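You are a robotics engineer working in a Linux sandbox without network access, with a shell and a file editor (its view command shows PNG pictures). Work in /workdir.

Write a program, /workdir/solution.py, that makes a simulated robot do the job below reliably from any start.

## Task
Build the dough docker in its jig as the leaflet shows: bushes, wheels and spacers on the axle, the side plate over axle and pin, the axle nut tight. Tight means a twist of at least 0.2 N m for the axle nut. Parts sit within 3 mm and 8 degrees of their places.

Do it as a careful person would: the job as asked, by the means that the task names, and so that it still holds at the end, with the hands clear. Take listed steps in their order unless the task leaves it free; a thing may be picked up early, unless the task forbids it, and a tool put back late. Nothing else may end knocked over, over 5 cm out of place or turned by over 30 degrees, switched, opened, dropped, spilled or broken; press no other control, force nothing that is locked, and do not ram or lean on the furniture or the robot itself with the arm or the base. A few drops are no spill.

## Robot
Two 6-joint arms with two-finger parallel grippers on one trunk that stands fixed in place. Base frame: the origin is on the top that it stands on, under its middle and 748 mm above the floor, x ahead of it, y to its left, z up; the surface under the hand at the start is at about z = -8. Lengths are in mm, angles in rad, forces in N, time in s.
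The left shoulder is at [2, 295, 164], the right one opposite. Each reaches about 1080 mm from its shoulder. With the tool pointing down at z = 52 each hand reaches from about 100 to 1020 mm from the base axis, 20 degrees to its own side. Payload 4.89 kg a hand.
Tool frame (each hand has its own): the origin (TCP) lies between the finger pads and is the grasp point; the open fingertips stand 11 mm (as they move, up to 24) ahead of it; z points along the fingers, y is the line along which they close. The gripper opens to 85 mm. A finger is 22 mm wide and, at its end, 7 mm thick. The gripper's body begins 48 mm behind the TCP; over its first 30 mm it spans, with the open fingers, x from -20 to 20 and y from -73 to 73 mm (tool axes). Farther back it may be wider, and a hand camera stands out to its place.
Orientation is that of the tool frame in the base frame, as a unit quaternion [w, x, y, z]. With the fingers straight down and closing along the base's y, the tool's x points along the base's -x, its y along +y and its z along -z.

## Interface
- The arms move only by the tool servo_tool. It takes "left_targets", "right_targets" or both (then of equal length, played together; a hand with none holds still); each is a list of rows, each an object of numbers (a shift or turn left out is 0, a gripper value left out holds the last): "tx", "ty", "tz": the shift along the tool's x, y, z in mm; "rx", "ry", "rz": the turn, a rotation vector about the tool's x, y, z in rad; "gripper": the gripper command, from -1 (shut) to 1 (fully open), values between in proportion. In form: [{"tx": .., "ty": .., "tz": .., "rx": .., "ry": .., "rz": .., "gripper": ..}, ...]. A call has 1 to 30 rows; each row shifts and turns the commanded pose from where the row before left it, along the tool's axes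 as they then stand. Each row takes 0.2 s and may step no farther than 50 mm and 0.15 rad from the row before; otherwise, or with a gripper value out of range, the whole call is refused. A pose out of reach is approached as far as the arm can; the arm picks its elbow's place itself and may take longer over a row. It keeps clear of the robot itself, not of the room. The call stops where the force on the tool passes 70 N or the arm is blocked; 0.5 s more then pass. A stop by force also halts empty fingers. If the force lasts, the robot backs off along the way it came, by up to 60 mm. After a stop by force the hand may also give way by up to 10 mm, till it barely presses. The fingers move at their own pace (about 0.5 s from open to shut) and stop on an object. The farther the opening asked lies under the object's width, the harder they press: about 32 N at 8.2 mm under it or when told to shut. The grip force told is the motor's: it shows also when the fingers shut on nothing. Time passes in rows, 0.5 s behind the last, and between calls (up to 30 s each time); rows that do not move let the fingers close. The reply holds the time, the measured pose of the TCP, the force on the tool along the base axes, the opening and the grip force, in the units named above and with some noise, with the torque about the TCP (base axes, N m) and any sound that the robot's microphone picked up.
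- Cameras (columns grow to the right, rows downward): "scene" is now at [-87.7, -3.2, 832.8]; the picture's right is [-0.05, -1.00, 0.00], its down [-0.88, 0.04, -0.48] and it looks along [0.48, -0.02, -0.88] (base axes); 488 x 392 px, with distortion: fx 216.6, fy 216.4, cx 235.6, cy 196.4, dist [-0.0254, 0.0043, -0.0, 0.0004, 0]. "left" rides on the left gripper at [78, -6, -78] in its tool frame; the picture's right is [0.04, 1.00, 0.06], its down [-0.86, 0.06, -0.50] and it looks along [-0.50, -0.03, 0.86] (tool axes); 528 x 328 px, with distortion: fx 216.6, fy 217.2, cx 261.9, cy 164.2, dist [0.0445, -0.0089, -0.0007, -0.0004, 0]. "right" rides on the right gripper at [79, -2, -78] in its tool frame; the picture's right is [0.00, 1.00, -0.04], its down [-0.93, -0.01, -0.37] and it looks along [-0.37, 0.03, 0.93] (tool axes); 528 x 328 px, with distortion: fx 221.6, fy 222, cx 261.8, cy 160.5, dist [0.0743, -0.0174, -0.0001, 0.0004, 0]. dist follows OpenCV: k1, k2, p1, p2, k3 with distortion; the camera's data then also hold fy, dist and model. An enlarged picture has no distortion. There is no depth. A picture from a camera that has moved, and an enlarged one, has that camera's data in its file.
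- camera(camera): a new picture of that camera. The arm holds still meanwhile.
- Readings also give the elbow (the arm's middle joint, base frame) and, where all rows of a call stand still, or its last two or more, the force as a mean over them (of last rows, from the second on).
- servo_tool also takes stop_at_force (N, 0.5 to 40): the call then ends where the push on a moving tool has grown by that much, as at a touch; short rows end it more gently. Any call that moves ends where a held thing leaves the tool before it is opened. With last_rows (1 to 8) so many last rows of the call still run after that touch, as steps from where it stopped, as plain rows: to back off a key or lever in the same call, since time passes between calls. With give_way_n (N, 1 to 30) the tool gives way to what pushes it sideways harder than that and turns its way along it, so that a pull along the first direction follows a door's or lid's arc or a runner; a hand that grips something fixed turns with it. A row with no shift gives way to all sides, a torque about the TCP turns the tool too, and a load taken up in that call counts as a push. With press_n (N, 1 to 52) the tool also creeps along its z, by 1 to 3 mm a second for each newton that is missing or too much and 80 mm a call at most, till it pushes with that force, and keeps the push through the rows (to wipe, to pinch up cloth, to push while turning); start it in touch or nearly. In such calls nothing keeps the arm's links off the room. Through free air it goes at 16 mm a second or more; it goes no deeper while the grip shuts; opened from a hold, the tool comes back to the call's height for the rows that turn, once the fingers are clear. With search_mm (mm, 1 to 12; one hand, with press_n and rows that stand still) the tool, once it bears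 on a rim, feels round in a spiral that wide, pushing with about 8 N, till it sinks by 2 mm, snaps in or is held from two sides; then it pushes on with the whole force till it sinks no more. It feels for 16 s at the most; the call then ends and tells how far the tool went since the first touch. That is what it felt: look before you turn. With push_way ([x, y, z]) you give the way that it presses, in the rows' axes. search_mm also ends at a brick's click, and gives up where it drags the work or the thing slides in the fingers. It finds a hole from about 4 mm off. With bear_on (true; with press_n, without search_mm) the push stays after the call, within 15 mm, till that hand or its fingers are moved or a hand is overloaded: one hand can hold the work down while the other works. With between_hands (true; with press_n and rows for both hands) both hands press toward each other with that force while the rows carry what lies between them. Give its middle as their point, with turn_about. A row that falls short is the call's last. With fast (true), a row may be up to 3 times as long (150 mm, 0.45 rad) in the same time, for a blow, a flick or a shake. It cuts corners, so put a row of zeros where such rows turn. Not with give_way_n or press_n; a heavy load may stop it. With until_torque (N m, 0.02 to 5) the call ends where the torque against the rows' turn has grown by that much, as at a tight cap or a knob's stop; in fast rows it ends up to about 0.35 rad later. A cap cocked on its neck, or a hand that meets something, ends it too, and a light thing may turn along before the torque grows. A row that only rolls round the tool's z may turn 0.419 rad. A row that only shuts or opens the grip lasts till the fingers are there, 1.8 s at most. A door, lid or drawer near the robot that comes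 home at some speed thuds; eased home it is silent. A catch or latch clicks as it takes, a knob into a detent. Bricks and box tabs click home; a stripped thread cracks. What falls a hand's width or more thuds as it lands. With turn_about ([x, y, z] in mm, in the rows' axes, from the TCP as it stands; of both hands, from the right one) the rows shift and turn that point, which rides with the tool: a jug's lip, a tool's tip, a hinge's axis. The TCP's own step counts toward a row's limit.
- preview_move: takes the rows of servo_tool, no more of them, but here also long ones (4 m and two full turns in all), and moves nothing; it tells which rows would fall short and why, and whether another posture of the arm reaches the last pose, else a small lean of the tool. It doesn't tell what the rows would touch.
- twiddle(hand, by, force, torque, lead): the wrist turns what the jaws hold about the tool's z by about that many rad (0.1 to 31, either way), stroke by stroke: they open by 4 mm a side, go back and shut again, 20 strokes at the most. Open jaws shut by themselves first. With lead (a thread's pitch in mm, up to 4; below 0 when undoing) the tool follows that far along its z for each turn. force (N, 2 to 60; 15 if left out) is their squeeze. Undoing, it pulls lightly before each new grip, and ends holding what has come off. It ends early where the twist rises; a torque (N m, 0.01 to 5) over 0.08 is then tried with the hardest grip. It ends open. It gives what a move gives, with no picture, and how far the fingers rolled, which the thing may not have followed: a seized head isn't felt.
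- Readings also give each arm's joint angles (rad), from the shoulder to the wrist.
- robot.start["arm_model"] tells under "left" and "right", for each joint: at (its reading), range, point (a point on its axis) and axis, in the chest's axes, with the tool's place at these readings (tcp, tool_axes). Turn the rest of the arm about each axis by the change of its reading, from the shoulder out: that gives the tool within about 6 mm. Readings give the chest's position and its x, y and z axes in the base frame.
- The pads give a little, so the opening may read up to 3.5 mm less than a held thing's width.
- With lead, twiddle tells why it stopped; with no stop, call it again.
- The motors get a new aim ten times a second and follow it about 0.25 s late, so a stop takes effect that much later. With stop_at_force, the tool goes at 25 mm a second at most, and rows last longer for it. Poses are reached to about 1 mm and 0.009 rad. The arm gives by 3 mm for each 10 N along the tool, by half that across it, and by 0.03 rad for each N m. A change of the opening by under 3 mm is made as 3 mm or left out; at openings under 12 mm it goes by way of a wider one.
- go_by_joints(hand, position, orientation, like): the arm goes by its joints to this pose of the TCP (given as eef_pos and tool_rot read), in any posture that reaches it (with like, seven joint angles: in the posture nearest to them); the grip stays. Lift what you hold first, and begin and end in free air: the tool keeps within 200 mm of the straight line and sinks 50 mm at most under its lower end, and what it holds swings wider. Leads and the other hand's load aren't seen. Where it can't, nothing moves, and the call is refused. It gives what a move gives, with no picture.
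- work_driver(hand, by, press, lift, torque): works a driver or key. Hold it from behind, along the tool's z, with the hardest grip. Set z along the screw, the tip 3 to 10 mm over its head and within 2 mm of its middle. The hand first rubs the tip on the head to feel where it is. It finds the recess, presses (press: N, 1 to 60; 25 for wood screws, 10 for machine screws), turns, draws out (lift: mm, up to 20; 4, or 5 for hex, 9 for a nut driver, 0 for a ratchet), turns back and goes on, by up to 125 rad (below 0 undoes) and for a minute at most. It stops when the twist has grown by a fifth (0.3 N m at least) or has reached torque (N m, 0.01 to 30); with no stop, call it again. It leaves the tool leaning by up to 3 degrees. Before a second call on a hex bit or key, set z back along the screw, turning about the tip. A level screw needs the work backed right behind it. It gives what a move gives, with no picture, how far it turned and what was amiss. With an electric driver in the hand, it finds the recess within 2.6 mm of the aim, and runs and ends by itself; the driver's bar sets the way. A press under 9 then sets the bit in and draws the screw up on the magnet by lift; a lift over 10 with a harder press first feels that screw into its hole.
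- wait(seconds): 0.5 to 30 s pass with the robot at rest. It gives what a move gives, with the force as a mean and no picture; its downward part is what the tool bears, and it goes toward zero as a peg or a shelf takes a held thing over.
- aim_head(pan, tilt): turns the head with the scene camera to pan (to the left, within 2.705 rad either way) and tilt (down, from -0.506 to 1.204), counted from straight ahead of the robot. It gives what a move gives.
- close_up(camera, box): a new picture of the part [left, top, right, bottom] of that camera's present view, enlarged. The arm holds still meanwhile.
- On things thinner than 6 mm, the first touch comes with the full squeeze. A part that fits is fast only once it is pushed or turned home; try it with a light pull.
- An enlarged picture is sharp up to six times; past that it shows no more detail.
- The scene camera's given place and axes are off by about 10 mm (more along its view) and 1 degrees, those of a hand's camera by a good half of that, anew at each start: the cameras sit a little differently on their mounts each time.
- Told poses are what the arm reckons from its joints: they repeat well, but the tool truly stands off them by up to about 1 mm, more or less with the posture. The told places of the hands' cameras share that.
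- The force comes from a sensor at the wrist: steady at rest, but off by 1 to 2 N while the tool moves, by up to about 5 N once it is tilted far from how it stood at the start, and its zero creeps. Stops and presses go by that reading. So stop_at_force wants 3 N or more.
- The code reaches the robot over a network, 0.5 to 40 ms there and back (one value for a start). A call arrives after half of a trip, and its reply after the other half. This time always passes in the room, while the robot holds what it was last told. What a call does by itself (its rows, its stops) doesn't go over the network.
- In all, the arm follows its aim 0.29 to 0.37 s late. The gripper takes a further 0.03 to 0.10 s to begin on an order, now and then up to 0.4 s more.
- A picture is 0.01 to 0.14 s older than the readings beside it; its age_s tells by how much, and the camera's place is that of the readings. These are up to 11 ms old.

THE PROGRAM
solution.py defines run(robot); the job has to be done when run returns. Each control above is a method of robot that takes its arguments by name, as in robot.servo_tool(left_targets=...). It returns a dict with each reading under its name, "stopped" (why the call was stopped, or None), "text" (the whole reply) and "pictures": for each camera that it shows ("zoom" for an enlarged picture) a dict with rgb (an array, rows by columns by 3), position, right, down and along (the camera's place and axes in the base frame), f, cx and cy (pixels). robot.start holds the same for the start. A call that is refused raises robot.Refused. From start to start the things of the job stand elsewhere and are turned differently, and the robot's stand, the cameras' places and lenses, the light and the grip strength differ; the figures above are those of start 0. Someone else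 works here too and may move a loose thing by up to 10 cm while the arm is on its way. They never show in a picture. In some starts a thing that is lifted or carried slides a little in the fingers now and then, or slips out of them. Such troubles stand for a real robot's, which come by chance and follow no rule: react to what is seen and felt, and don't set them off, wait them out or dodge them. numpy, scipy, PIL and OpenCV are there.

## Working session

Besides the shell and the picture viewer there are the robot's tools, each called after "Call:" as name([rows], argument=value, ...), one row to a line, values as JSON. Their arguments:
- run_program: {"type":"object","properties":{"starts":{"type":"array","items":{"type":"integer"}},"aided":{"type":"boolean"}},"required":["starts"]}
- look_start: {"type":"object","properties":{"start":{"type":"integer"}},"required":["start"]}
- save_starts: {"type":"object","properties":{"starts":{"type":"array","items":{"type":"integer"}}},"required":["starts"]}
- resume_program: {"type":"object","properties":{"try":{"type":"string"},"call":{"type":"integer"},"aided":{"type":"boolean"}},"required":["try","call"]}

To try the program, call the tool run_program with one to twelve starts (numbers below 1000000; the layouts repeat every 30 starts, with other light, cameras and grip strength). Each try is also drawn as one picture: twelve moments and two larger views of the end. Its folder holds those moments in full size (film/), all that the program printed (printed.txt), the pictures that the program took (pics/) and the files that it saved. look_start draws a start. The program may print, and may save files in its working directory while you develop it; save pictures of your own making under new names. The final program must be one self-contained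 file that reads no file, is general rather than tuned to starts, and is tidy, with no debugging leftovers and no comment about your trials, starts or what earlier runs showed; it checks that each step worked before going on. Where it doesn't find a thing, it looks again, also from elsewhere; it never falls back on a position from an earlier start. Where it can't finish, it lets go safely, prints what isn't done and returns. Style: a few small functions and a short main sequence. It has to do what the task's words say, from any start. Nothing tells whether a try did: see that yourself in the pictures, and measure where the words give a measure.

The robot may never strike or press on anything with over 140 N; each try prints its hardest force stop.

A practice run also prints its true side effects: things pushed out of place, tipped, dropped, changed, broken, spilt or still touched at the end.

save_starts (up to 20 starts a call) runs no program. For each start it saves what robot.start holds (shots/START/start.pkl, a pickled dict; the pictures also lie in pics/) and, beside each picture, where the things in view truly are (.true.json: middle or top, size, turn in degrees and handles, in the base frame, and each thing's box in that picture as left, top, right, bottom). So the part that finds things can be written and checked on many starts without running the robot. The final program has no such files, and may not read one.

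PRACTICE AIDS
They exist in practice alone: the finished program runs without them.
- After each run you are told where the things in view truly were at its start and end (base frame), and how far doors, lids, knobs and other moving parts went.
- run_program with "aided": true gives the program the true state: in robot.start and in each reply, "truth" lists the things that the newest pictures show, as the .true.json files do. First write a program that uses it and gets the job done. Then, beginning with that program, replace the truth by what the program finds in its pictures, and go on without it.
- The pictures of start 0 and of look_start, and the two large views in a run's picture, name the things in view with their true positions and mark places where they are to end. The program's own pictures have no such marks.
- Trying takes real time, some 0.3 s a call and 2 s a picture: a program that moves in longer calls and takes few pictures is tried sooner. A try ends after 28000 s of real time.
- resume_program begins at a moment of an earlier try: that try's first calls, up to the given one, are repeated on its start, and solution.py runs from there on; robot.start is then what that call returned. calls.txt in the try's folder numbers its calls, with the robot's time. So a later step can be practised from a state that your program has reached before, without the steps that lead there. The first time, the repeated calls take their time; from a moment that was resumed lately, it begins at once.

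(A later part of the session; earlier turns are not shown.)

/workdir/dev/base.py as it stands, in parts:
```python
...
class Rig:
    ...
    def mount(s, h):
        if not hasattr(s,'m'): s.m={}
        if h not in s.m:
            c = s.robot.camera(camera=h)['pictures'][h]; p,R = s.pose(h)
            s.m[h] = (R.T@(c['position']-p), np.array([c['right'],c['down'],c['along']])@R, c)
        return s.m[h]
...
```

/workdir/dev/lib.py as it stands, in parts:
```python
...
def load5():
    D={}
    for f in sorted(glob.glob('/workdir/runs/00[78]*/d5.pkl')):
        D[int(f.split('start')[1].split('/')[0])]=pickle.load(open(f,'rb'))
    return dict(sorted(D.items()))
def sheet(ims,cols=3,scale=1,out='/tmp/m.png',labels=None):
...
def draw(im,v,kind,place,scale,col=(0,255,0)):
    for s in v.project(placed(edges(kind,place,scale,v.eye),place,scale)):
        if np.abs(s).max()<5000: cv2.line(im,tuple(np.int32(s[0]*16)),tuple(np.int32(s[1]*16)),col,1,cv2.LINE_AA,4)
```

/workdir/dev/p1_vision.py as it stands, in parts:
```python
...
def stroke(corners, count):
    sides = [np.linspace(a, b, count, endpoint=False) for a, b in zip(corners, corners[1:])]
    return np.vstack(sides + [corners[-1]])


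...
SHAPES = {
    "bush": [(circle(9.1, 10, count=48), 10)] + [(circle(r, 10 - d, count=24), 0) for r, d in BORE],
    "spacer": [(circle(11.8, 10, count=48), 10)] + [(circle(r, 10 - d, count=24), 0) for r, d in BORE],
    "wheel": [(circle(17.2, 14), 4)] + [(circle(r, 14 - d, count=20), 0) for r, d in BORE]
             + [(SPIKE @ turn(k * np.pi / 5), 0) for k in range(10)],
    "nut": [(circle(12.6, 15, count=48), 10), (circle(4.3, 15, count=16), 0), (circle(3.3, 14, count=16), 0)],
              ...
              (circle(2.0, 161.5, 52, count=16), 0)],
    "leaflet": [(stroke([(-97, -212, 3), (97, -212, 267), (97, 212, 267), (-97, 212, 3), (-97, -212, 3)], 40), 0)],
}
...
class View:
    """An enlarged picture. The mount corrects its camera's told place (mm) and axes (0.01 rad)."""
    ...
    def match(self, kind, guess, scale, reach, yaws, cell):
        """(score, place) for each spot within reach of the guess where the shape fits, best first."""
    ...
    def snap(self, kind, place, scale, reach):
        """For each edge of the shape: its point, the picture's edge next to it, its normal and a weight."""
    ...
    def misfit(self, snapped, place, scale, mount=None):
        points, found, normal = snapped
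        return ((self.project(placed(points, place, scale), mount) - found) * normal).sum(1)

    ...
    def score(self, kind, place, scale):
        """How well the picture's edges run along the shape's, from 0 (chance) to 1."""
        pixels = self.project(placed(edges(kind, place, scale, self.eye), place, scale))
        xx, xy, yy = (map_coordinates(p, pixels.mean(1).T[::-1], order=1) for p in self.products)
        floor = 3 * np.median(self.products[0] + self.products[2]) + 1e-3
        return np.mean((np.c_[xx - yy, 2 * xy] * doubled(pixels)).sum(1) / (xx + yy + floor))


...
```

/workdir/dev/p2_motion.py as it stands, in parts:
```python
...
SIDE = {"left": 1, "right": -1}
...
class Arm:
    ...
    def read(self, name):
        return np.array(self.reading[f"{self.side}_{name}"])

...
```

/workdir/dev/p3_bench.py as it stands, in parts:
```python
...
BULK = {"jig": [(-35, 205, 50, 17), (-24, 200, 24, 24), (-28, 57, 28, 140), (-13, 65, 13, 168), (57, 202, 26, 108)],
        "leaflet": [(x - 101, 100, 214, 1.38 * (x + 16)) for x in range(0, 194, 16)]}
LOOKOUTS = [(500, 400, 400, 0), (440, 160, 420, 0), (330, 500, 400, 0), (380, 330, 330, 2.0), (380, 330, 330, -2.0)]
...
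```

View /tmp/m.png

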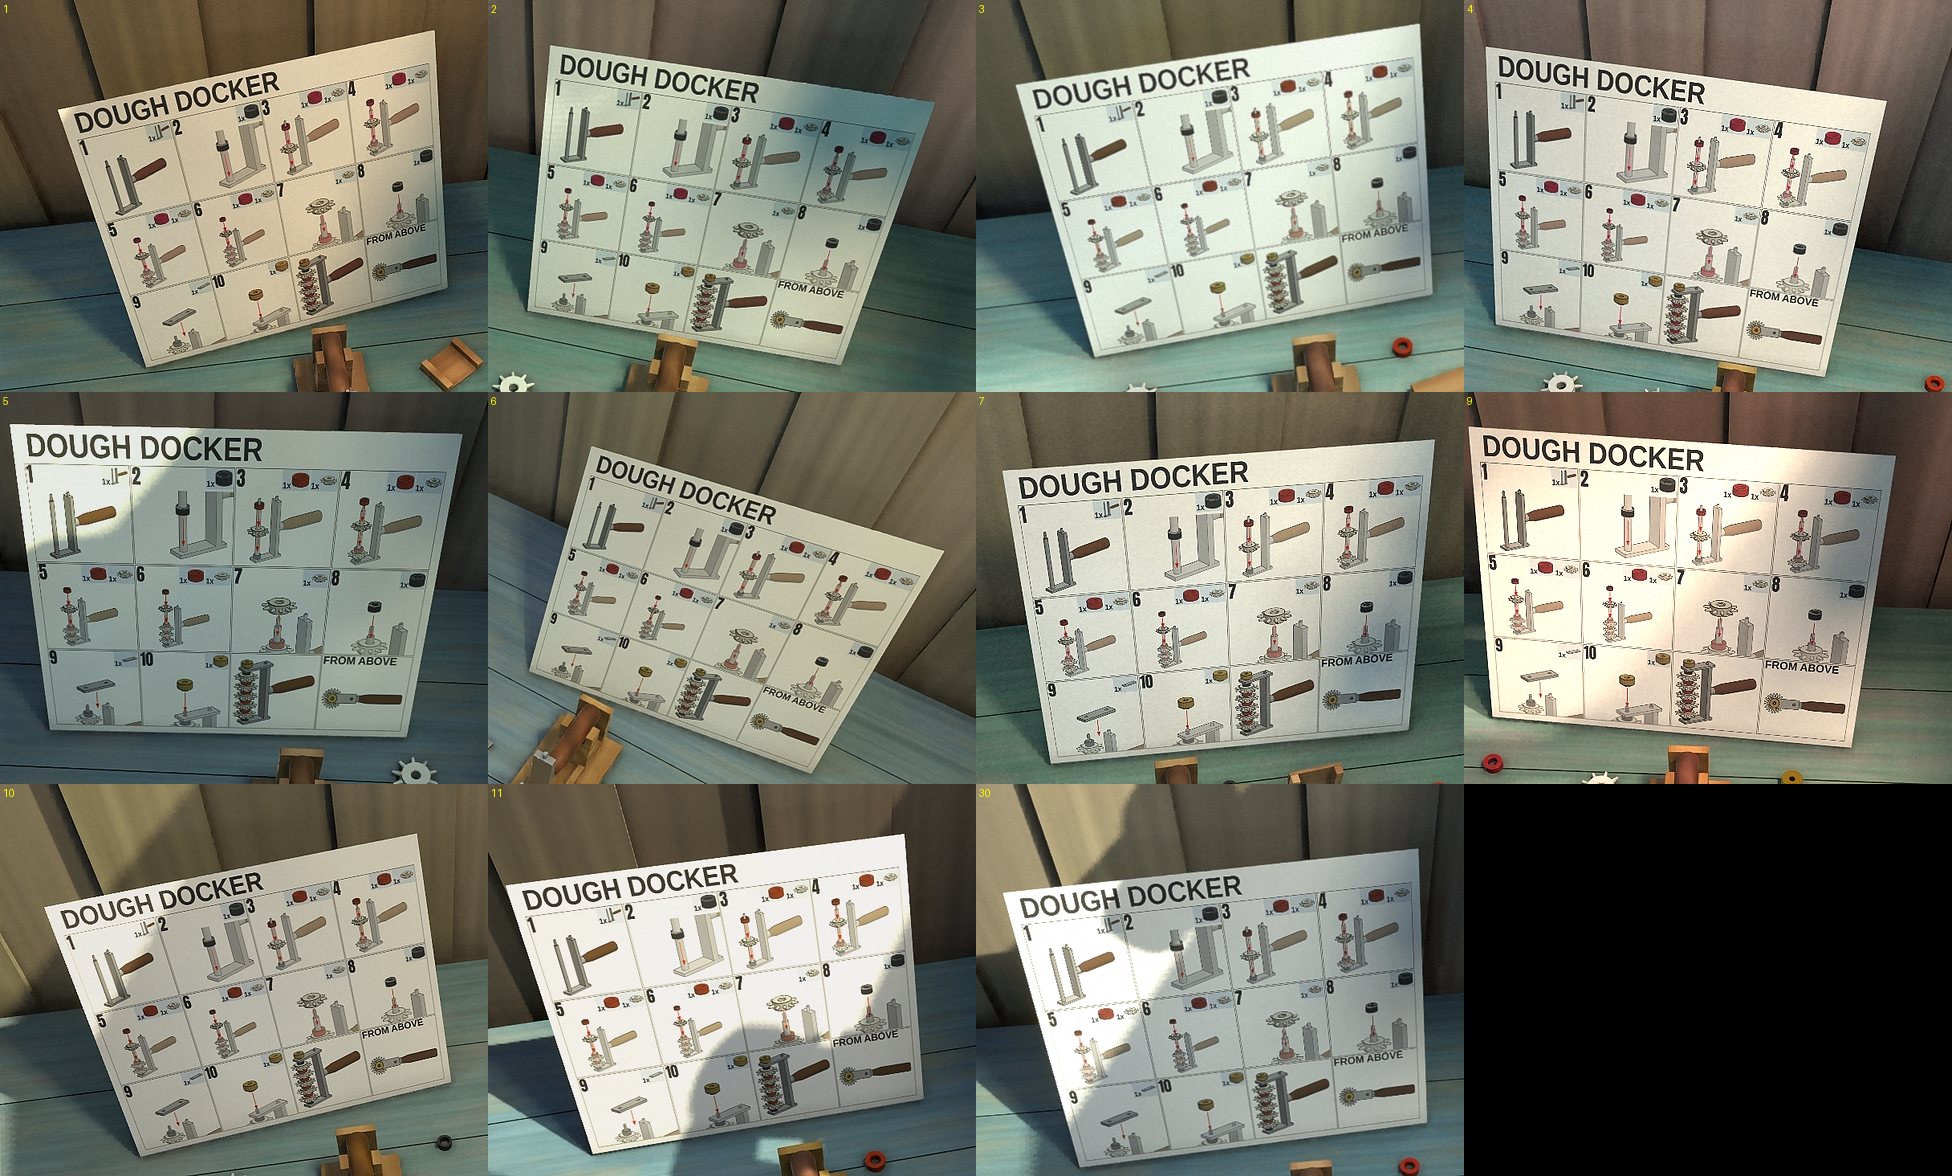

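```bash
cd /workdir && cat > /tmp/a.py <<'E'
exec(open('/workdir/dev/lib.py').read())
D=load5()
ims=[];lab=[]
for s,d in D.items():
    P=dict(d['pics'])
    v=View(P[('wide',)],np.zeros(6)); t=time.time()
    r=v.match('jig',np.array([260,0,-5.,0]),0.97,240,np.arange(-0.8,0.81,0.025),2.0)
    t=time.time()-t
    pl=r[0][1]; im=v.rgb.copy(); draw(im,v,'jig',pl,0.97); draw(im,v,'frame',pl,0.97,(255,0,255))
    print(s,round(t,2),[round(float(x[0]),2) for x in r[:4]],pl,d['fix'].get('jig'))
    ims.append(im);lab.append(s)
sheet(ims,4,1,labels=lab)
E
python3 /tmp/a.py
```

```text
1 0.42 [0.62, 0.47, 0.3, 0.3] [286.   -72.    -5.     0.05] (array([279.25, -67.86,  -2.  ,   0.07]), 0.965)
2 0.39 [0.62, 0.32, 0.3, 0.28] [294.  -78.   -5.   -0.2] (array([279.44, -76.15,  -5.  ,  -0.19]), 0.955)
3 0.38 [0.49, 0.35, 0.34, 0.29] [286.   -70.    -5.     0.03] (array([269.32, -62.5 ,  -4.  ,   0.02]), 0.985)
4 0.39 [0.57, 0.31, 0.28, 0.27] [282.   -16.    -5.    -0.17] (array([288.03, -29.36,  -2.  ,  -0.21]), 0.975)
5 0.39 [0.53, 0.45, 0.33, 0.32] [204.   -74.    -5.    -0.02] (array([182.05, -76.96,  -5.  ,  -0.03]), 1.0)
6 0.4 [0.59, 0.3, 0.3, 0.29] [264.    84.    -5.    -0.25] (array([271.23, 100.89,  -8.  ,  -0.24]), 0.945)
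7 0.39 [0.56, 0.3, 0.28, 0.28] [258.  -22.   -5.    0.1] (array([252.91, -30.05,   0.  ,   0.1 ]), 0.995)
8 0.39 [0.64, 0.3, 0.29, 0.29] [320.   -64.    -5.     0.05] None
9 0.42 [0.56, 0.29, 0.29, 0.28] [320.   -30.    -5.    -0.17] (array([294.75, -44.5 ,  -3.  ,  -0.17]), 0.96)
10 0.4 [0.58, 0.31, 0.3, 0.28] [280.    56.    -5.     0.15] (array([273.8 ,  52.14,   0.  ,   0.16]), 0.945)
11 0.39 [0.6, 0.37, 0.34, 0.34] [262.   10.   -5.    0.1] (array([261.34, -14.  ,  -5.  ,   0.1 ]), 0.99)
30 0.39 [0.63, 0.34, 0.34, 0.33] [246.  -54.   -5.   -0.1] (array([251.5 , -62.22,  -8.  ,  -0.1 ]), 0.965)
```

View /tmp/m.png

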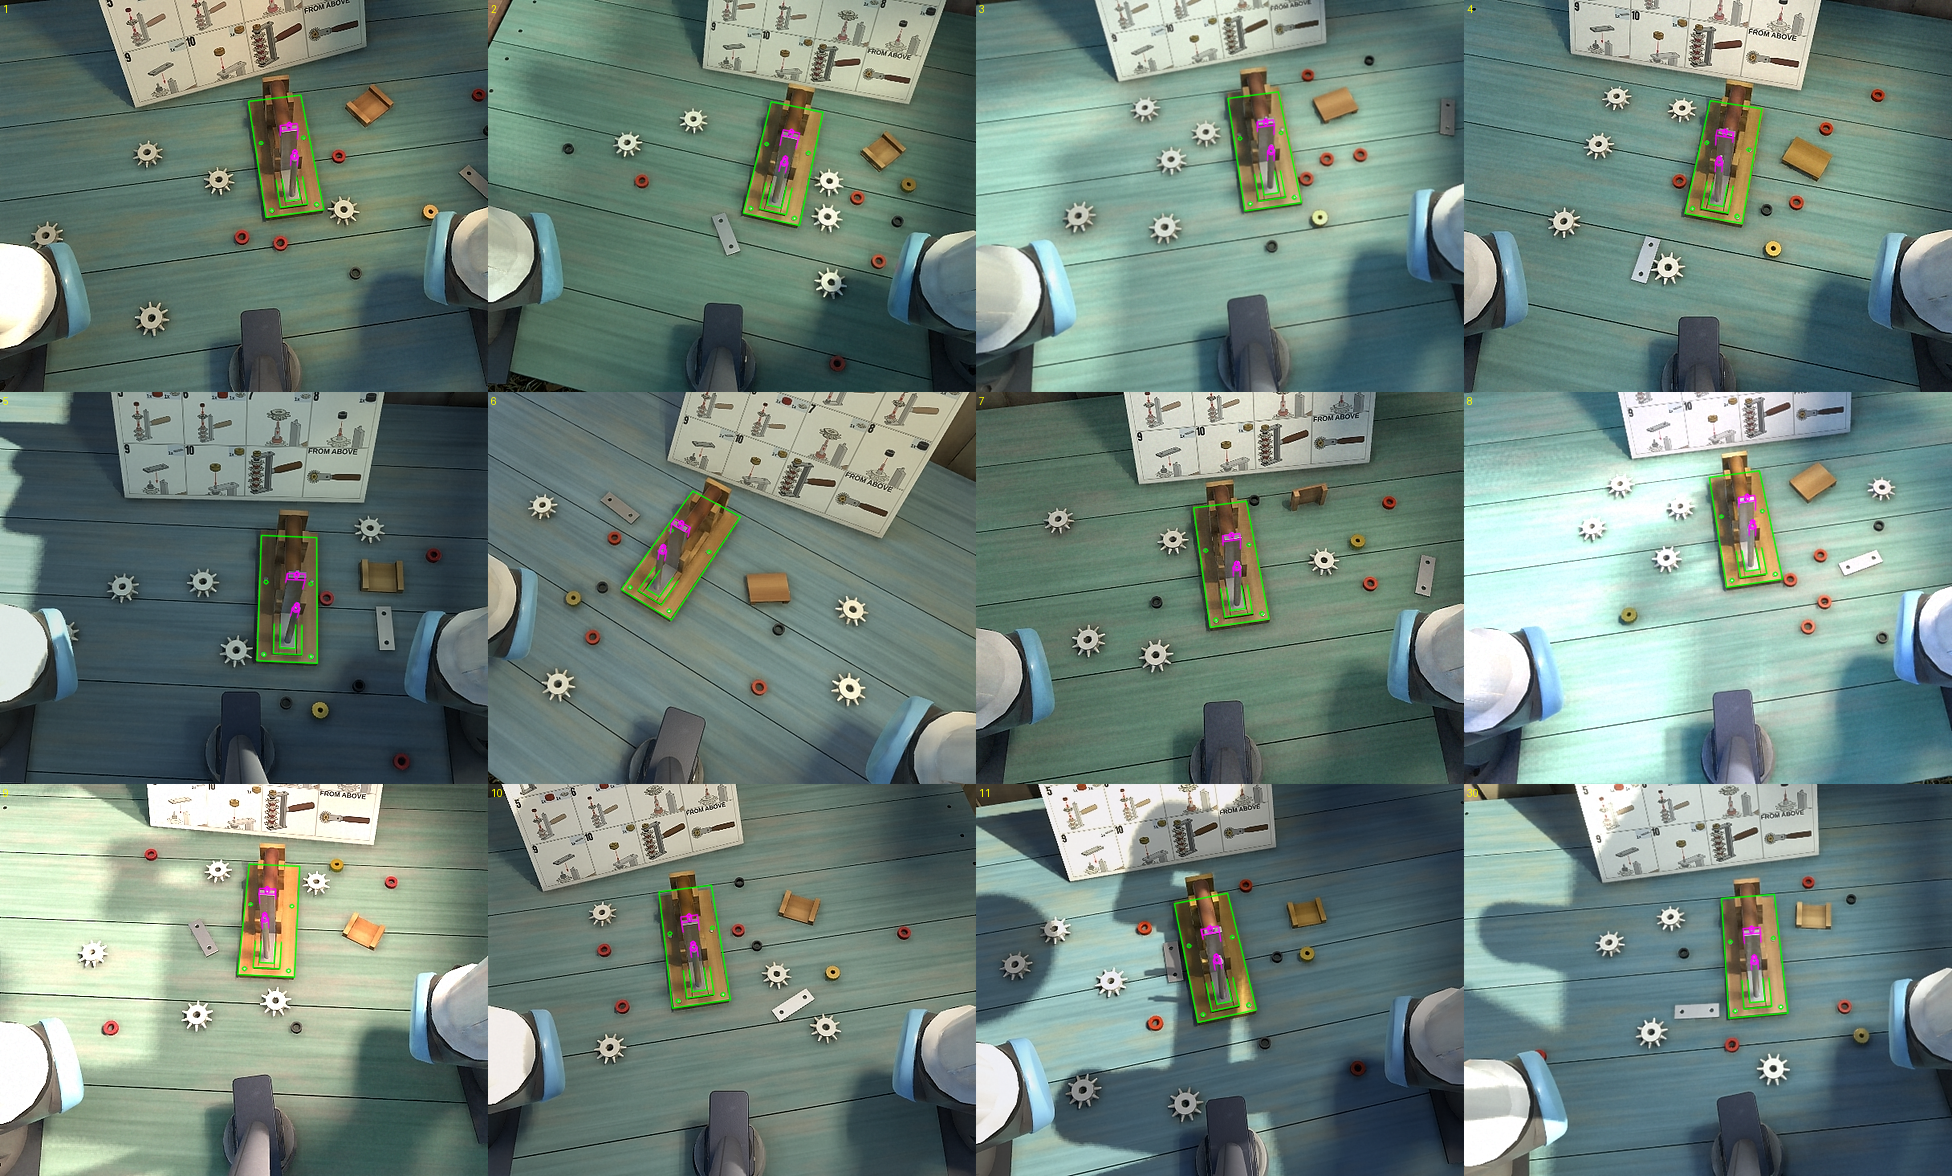

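```bash
cd /workdir && cat > /tmp/a.py <<'E'
exec(open('/workdir/dev/lib.py').read())
D=load5()
ims=[];lab=[]
for s,d in D.items():
    P=dict(d['pics'])
    v=View(P[('leaflet',)],np.zeros(6)); t=time.time()
    R=[]
    for sc in (0.9,0.95,1,1.05,1.1):
        for y in (-200,-100,0,100,200):
            pl=v.match('leaflet',np.array([620,y,-5.,0]),sc,150,np.arange(-0.6,0.61,0.06),10)[0][1]
            for cell in (7,4):
                r,pl=v.match('leaflet',pl,sc,40,pl[3]+np.arange(-0.09,0.1,0.03)*cell/7,cell)[0]
            R.append((r,pl,sc))
    R.sort(key=lambda r:-r[0])
    t=time.time()-t
    _,pl,sc=R[0]; im=v.rgb.copy(); draw(im,v,'leaflet',pl,sc)
    print(s,round(t,2),[round(float(x[0]),2) for x in R if np.linalg.norm(x[1]-pl)>50 or x is R[0]][:3],pl,sc,d['fix'].get('leaflet'))
    ims.append(im);lab.append(s)
sheet(ims,4,0.8,labels=lab)
E
python3 /tmp/a.py
```

```text
1 1.1 [0.7, 0.49, 0.49] [636.    10.    -5.     0.23] 1 (array([636.  ,   2.  ,  -2.  ,   0.23]), 1.0683962264150944)
2 1.07 [0.62, 0.35, 0.34] [ 629.   -148.     -5.     -0.16] 0.95 (array([ 616.  , -142.  ,   -5.  ,   -0.16]), 0.9245283018867925)
3 1.11 [0.64, 0.4, 0.39] [665.   -23.    -5.     0.09] 0.95 (array([643.  ,  -6.  ,  -4.  ,   0.09]), 0.9693396226415094)
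4 1.12 [0.72, 0.46, 0.46] [653.    17.    -5.    -0.18] 1 (array([664.  ,  10.  ,  -2.  ,  -0.19]), 1.054245283018868)
5 1.08 [0.72, 0.48, 0.48] [577.   -22.    -5.    -0.02] 0.95 (array([555.  ,  -7.  ,  -5.  ,  -0.02]), 1.0188679245283019)
6 1.12 [0.65, 0.39, 0.39] [563.   -57.    -5.    -0.09] 0.95 (array([603.  , -43.  ,  -8.  ,  -0.09]), 0.9386792452830188)
7 1.13 [0.67, 0.47, 0.47] [626.   -90.    -5.     0.04] 0.95 (array([627.  , -74.  ,   0.  ,   0.07]), 1.0424528301886793)
8 1.17 [0.64, 0.46, 0.46] [692.   -96.    -5.     0.03] 0.95 None
9 1.19 [0.72, 0.49, 0.48] [689.   -81.    -5.    -0.24] 1 (array([670.  , -87.  ,  -3.  ,  -0.24]), 1.0589622641509433)
10 1.15 [0.69, 0.37, 0.36] [593.   180.    -5.     0.28] 0.9 (array([617. , 187. ,   0. ,   0.3]), 0.9292452830188679)
11 1.14 [0.66, 0.41, 0.38] [614.    77.    -5.     0.06] 0.9 (array([638. ,  57. ,  -5. ,   0.1]), 0.9221698113207547)
30 1.13 [0.72, 0.34, 0.33] [613.   -43.    -5.    -0.05] 0.9 (array([633.  , -33.  ,  -8.  ,  -0.05]), 0.9976415094339622)
```

View /tmp/m.png

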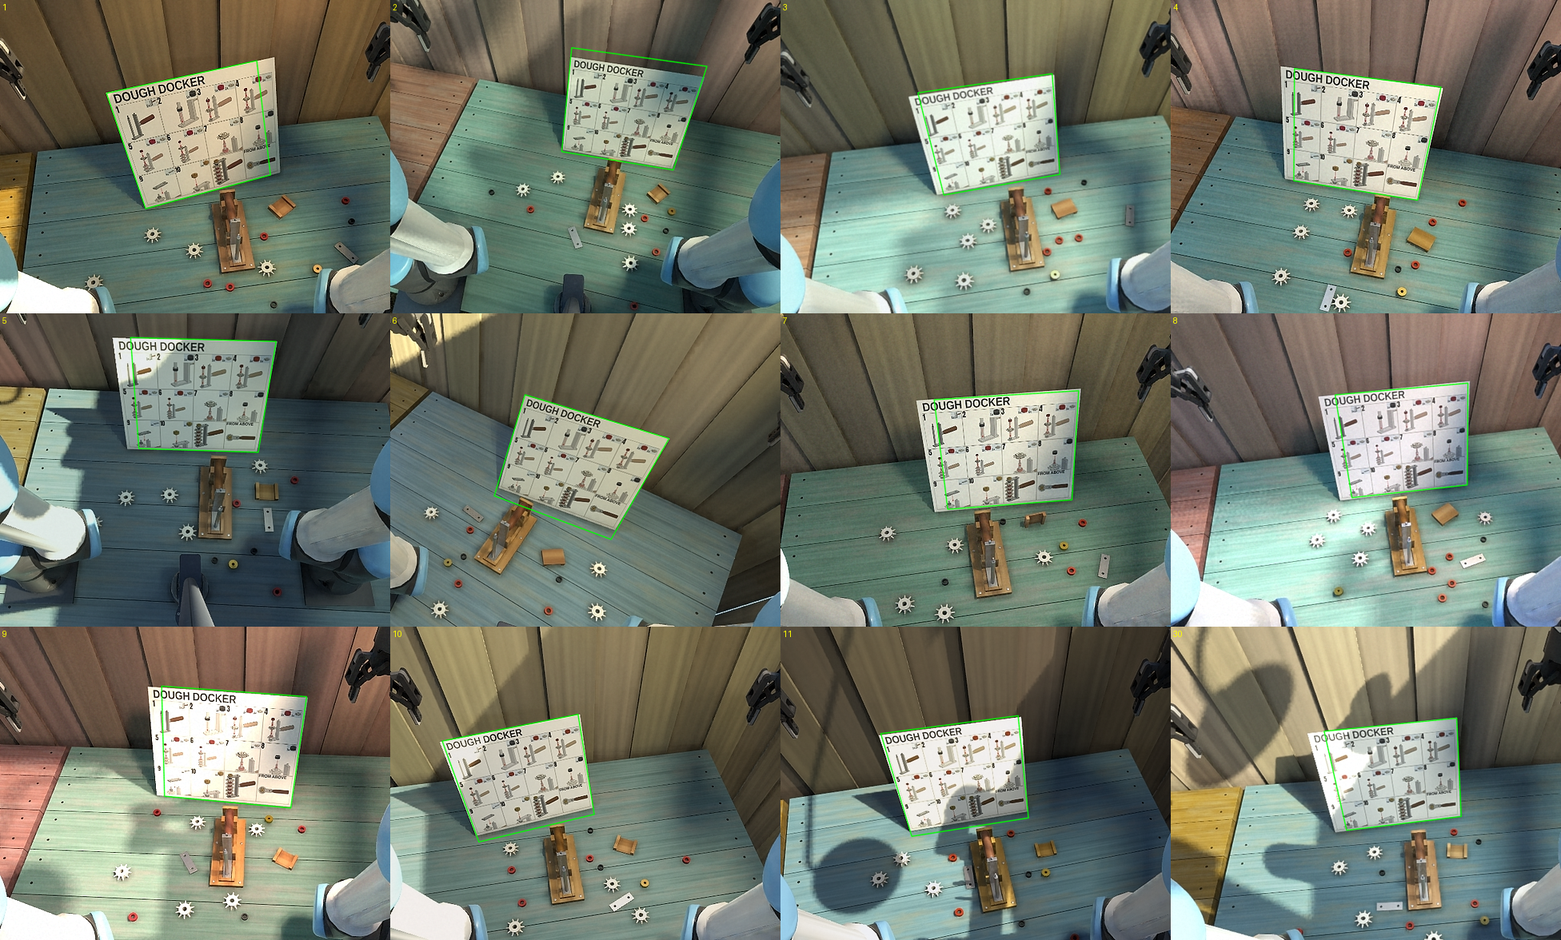

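```bash
cd /workdir && cat > /tmp/a.py <<'E'
exec(open('/workdir/dev/lib.py').read())
D=load5()
for s,d in D.items():
    T={t['name']:t for tt in d['truth'] if tt for t in tt}
    print(s,T.get('leaflet'))
print(T.keys())
for k in T: print(T[k])
E
python3 /tmp/a.py
```

```text
1 {'name': 'leaflet', 'centre': [636.0, 2.0, 141.0], 'size': [453.0, 208.0, 286.0], 'yaw': -77.0, 'tilt': 0, 'foot_top_z': [-2.0, 284.0]}
2 {'name': 'leaflet', 'centre': [616.0, -142.0, 119.0], 'size': [392.0, 180.0, 247.0], 'yaw': -99.0, 'tilt': 0, 'foot_top_z': [-5.0, 243.0]}
3 {'name': 'leaflet', 'centre': [643.0, -6.0, 125.0], 'size': [411.0, 188.0, 259.0], 'yaw': -85.0, 'tilt': 0, 'foot_top_z': [-4.0, 255.0]}
4 {'name': 'leaflet', 'centre': [664.0, 10.0, 139.0], 'size': [447.0, 205.0, 283.0], 'yaw': -101.0, 'tilt': 0, 'foot_top_z': [-2.0, 280.0]}
5 {'name': 'leaflet', 'centre': [555.0, -7.0, 131.0], 'size': [432.0, 198.0, 273.0], 'yaw': -91.0, 'tilt': 0, 'foot_top_z': [-5.0, 267.0]}
6 {'name': 'leaflet', 'centre': [603.0, -43.0, 118.0], 'size': [398.0, 183.0, 252.0], 'yaw': -95.0, 'tilt': 0, 'foot_top_z': [-8.0, 244.0]}
7 {'name': 'leaflet', 'centre': [627.0, -74.0, 140.0], 'size': [442.0, 203.0, 279.0], 'yaw': -86.0, 'tilt': 0, 'foot_top_z': [0.0, 279.0]}
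8 None
9 {'name': 'leaflet', 'centre': [670.0, -87.0, 138.0], 'size': [449.0, 206.0, 283.0], 'yaw': -104.0, 'tilt': 0, 'foot_top_z': [-3.0, 280.0]}
10 {'name': 'leaflet', 'centre': [617.0, 187.0, 124.0], 'size': [394.0, 181.0, 249.0], 'yaw': -73.0, 'tilt': 0, 'foot_top_z': [0.0, 248.0]}
11 {'name': 'leaflet', 'centre': [638.0, 57.0, 119.0], 'size': [391.0, 179.0, 247.0], 'yaw': -84.0, 'tilt': 0, 'foot_top_z': [-5.0, 242.0]}
30 {'name': 'leaflet', 'centre': [633.0, -33.0, 126.0], 'size': [423.0, 194.0, 267.0], 'yaw': -93.0, 'tilt': 0, 'foot_top_z': [-8.0, 260.0]}
dict_keys(['end bush', 'pin wheel', 'spacer ring', 'side plate', 'axle nut', 'docker frame', 'leaflet', 'wooden rest'])
{'name': 'end bush', 'centre': [364.0, 50.0, -3.0], 'size': [18.0, 17.0, 10.0], 'yaw': 175.0, 'tilt': 0, 'foot_top_z': [-8.0, 2.0]}
{'name': 'pin wheel', 'centre': [439.0, 64.0, -1.0], 'size': [53.0, 51.0, 14.0], 'yaw': 104.0, 'tilt': 0, 'foot_top_z': [-8.0, 6.0]}
{'name': 'spacer ring', 'centre': [467.0, -203.0, -3.0], 'size': [23.0, 22.0, 10.0], 'yaw': -11.0, 'tilt': 0, 'foot_top_z': [-8.0, 2.0]}
{'name': 'side plate', 'centre': [250.0, 43.0, -5.0], 'size': [75.0, 25.0, 5.0], 'yaw': -99.0, 'tilt': 0, 'foot_top_z': [-8.0, -3.0]}
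{'name': 'axle nut', 'centre': [149.0, -218.0, -1.0], 'size': [25.0, 24.0, 14.0], 'yaw': -153.0, 'tilt': 0, 'foot_top_z': [-8.0, 7.0]}
{'name': 'docker frame', 'centre': [335.0, -71.0, 81.0], 'size': [25.0, 193.0, 146.0], 'yaw': -96.0, 'tilt': 0, 'foot_top_z': [8.0, 154.0]}
{'name': 'leaflet', 'centre': [633.0, -33.0, 126.0], 'size': [423.0, 194.0, 267.0], 'yaw': -93.0, 'tilt': 0, 'foot_top_z': [-8.0, 260.0]}
{'name': 'wooden rest', 'centre': [392.0, -196.0, -1.0], 'size': [65.0, 50.0, 13.0], 'yaw': -104.0, 'tilt': 0, 'foot_top_z': [-8.0, 6.0]}
```

```bash
cd /workdir && cat > /tmp/a.py <<'E'
exec(open('/workdir/dev/lib.py').read())
D=load5()
for tx in (-10,10,25,40,55,70):
  SHAPES['leaflet']=[(stroke([(-97, -212, 3), (tx, -212, 267), (tx, 212, 267), (-97, 212, 3), (-97, -212, 3)], 40), 0)]
  out=[]
  for s,d in D.items():
    if not d['fix']: continue
    P=dict(d['pics'])
    v=View(P[('leaflet',)],np.zeros(6)); pl,sc=d['fix']['leaflet']
    out.append(max(v.match('leaflet',pl,sc*k,50,pl[3]+np.arange(-0.06,0.07,0.01),3)[0][0] for k in (0.98,0.99,1,1.01,1.02)))
  print(tx,np.array(out))
E
python3 /tmp/a.py
```

```text
-10 [0.7  0.73 0.7  0.67 0.67 0.68 0.54 0.68 0.61 0.64 0.65]
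10 [0.79 0.72 0.69 0.79 0.66 0.74 0.73 0.68 0.76 0.73 0.75]
25 [0.76 0.76 0.75 0.74 0.79 0.73 0.7  0.77 0.71 0.73 0.67]
40 [0.78 0.73 0.64 0.8  0.7  0.76 0.81 0.69 0.85 0.84 0.89]
55 [0.98 0.94 0.78 0.96 0.94 0.95 0.97 0.93 0.96 0.95 0.94]
70 [0.82 0.89 0.91 0.8  0.92 0.82 0.83 0.89 0.83 0.81 0.78]
```

```bash
cd /workdir && sed -i 's/(97, -212, 267), (97, 212, 267)/(58, -212, 267), (58, 212, 267)/' dev/p1_vision.py && sed -i 's/1.38 \* (x + 16)) for x in range(0, 194, 16)/1.7 * (x + 16)) for x in range(0, 160, 16)/' dev/p3_bench.py && cat > /tmp/a.py <<'E'
exec(open('/workdir/dev/lib.py').read())
D=load5()
def calibrate(mount,jig,scale,sightings):
    # unknowns: mount 6, jig 4, scale, frame play 3
    spread=np.array([6,6,6,1.2,1.2,1.2, 30,30,8,0.1, 0.04, 1,1,0.01])
    prior=np.r_[np.zeros(6),jig,scale,0,0,0]
    def unpack(x):
        x=prior+x*spread
        return x[:6],{'jig':x[6:10],'frame':x[6:10]+[x[11],x[12],0,x[13]]},x[10]
    def res(x):
        m,pl,sc=unpack(x)
        return np.concatenate([v.misfit(sn,pl[k],sc,m) for (v,k,_),sn in zip(sightings,snaps)]+[np.repeat(x/4,16)])
    x=np.zeros(14)
    snaps=[v.snap(k,p,scale,5) for v,k,p in sightings]
    for reach in (4,3,2,1.5,1.5):
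        x=least_squares(res,x,loss='cauchy',f_scale=reach/2).x
        m,pl,sc=unpack(x); mount[:]=m
        r=res(x)
        snaps=[v.snap(k,pl[k],sc,reach) for v,k,_ in sightings]
    return pl,sc,np.median(abs(r))
CAL={}
ims=[];lab=[]
for s,d in D.items():
    if not d['fix']: continue
    P=dict(d['pics'])
    v=View(P[('wide',)],np.zeros(6))
    j0=v.match('jig',np.array([260,0,-5.,0]),0.97,240,np.arange(-0.8,0.81,0.025),2.0)[0][1]
    for h in SIDE:
        t=time.time()
        m=np.zeros(6); S=[]; j=j0; sc=[]
        for tag,p in d['pics']:
            if tag[-1]!=h: continue
            v=View(p,m); k=tag[0]
            if k=='jig': r,pl=v.match(k,j,0.97,50,j[3]+np.arange(-0.09,0.091,0.015),1.5)[0]; j=pl
            else: r,pl=v.match(k,j,0.97,14,[j[3]-.02,j[3],j[3]+.02],0.5)[0]
            S.append((v,k,pl)); sc.append(r)
        pl,scale,med=calibrate(m,j0,0.97,S)
        print(s,h,'t%.1f'%(time.time()-t),'m',m,'err',(pl['frame']-d['fix']['jig'][0])*[1,1,1,100],'play',(pl['frame']-pl['jig'])[[0,1,3]]*[1,1,100],'sc %.3f %.3f med %.2f'%(scale,d['fix']['jig'][1],med), 'minmatch %.2f'%min(sc),'score',np.array([v.score(k,pl[k],scale) for v,k,_ in S]).reshape(-1,2).min(0))
        CAL[s,h]=(m,pl,scale)
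        if s==9 and h=='left':
            for v,k,_ in S:
                im=v.rgb.copy(); draw(im,v,k,pl[k],scale); ims.append(im)
pickle.dump(CAL,open('/workdir/dev/cal5.pkl','wb'))
sheet(ims,4,0.9)
E
python3 /tmp/a.py
```

```text
1 left t0.7 m [ 5.75  5.02 -1.72 -1.24 -0.18  0.43] err [ 1.08  1.12 -1.26 -1.1 ] play [-0.33  0.12  0.3 ] sc 0.963 0.965 med 0.48 minmatch 0.27 score [0.38 0.41]
1 right t0.6 m [ 1.91  0.41 -9.99  0.5   0.18  1.2 ] err [ 0.63  0.3  -0.09  0.05] play [-0.43 -0.15 -0.15] sc 0.964 0.965 med 0.47 minmatch 0.21 score [0.61 0.6 ]
2 left t0.8 m [-14.31  -1.56   8.73  -0.49  -0.45   1.2 ] err [ 15.55 -10.2   -0.56   3.39] play [ 0.09 -0.55  1.88] sc 0.937 0.955 med 0.39 minmatch 0.14 score [-0.03 -0.02]
2 right t0.7 m [ 1.46  8.09 -1.03 -0.1   0.19  0.23] err [-0.47 -0.03  0.09  0.46] play [ 0.04  0.03 -0.25] sc 0.954 0.955 med 0.48 minmatch 0.22 score [0.61 0.58]
3 left t0.6 m [ 0.94  1.09 -3.9   0.44  0.11 -0.18] err [-0.18 -0.43 -1.04 -0.04] play [-0.16  0.35  0.16] sc 0.985 0.985 med 0.54 minmatch 0.38 score [0.54 0.65]
3 right t0.7 m [-0.26  5.16  0.46  0.15  0.    0.27] err [-0.07 -0.41 -1.07 -0.17] play [ 0.03 -0.4  -0.09] sc 0.987 0.985 med 0.46 minmatch 0.43 score [0.6  0.65]
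4 left t0.7 m [-2.   -3.73 -0.19 -0.17  0.38  0.75] err [-0.96 -0.86 -0.17  1.02] play [0.05 0.13 0.15] sc 0.977 0.975 med 0.44 minmatch 0.30 score [0.53 0.73]
4 right t0.7 m [-1.86  7.55  4.25  0.48 -0.67  1.26] err [-0.34 -1.18  0.21  0.6 ] play [-0.05 -0.24 -0.28] sc 0.973 0.975 med 0.49 minmatch 0.43 score [0.61 0.54]
5 left t0.7 m [ 0.52  4.56 -7.47  0.25  0.65  0.29] err [ 0.27  0.3   1.55 -0.87] play [0.57 0.75 0.02] sc 0.986 1.000 med 0.52 minmatch 0.38 score [0.58 0.62]
5 right t0.6 m [ -2.29  -1.8  -13.55   0.48   0.46   0.22] err [-0.19  0.53  0.11 -0.42] play [ 0.33 -0.03 -0.13] sc 0.994 1.000 med 0.42 minmatch 0.35 score [0.62 0.68]
6 left t0.8 m [-8.46  3.29 -3.71 -2.17  0.08 -0.21] err [ 1.12 -0.46 -6.95 -0.2 ] play [-0.21  0.77  0.08] sc 0.987 0.945 med 0.51 minmatch 0.24 score [0.42 0.34]
6 right t0.7 m [ 1.37  9.6   3.44 -0.62 -0.09 -0.07] err [ 0.22 -0.5  -0.09 -0.15] play [-0.05  0.23 -0.1 ] sc 0.939 0.945 med 0.47 minmatch 0.19 score [0.63 0.73]
7 left t0.9 m [ 6.76 -4.18  0.95  1.16  1.34 -0.1 ] err [ 1.66  0.83 -0.79  0.35] play [0.86 0.8  1.22] sc 0.979 0.995 med 0.48 minmatch 0.29 score [0.45 0.09]
7 right t0.7 m [-1.6   2.87  0.16 -0.65 -0.39  1.66] err [-0.17 -0.31 -0.26 -0.35] play [ 0.51 -0.63 -0.24] sc 0.996 0.995 med 0.49 minmatch 0.23 score [0.6  0.47]
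9 left t0.7 m [ 0.24  3.26  6.03  0.09 -0.01 -0.77] err [0.42 0.09 0.37 0.04] play [-0.01  0.35  0.21] sc 0.959 0.960 med 0.45 minmatch 0.37 score [0.58 0.62]
9 right t0.7 m [-0.9   4.11 -5.46 -0.03 -0.93  0.31] err [ 0.08 -0.12 -0.33  0.24] play [ 0.1   0.1  -0.27] sc 0.960 0.960 med 0.45 minmatch 0.29 score [0.61 0.59]
10 left t0.6 m [ 4.76 -0.85 -1.61  0.94 -0.28  0.71] err [ 0.99 -0.49  0.31  1.13] play [0.   0.3  0.13] sc 0.940 0.945 med 0.46 minmatch 0.37 score [0.61 0.68]
10 right t0.6 m [-2.93 -0.74  4.58  0.76 -1.01  1.22] err [ 0.28 -0.04  0.08  1.18] play [ 0.25 -0.34 -0.05] sc 0.939 0.945 med 0.45 minmatch 0.47 score [0.61 0.65]
11 left t0.6 m [-0.36  2.   -1.17  0.23  1.03 -0.28] err [ 0.06  1.12  0.46 -0.74] play [ 0.05  0.22 -0.1 ] sc 0.989 0.990 med 0.48 minmatch 0.40 score [0.58 0.67]
11 right t0.6 m [ 1.5  -0.43 -0.63  0.1   1.01  1.14] err [ 0.48  1.09 -0.73 -0.45] play [-0.02 -0.57  0.09] sc 0.992 0.990 med 0.50 minmatch 0.31 score [0.6  0.64]
30 left t0.8 m [-8.26  6.43 -0.37  0.72 -1.15 -0.07] err [ 0.4  -0.6  -2.93  1.76] play [-1.1  -0.26  0.46] sc 0.972 0.965 med 0.48 minmatch 0.23 score [0.4  0.31]
30 right t0.7 m [-1.12 -1.57 -1.67 -0.36 -0.39  0.45] err [0.18 0.3  0.93 0.07] play [ 0.29 -0.14 -0.05] sc 0.962 0.965 med 0.45 minmatch 0.29 score [0.61 0.6 ]
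```

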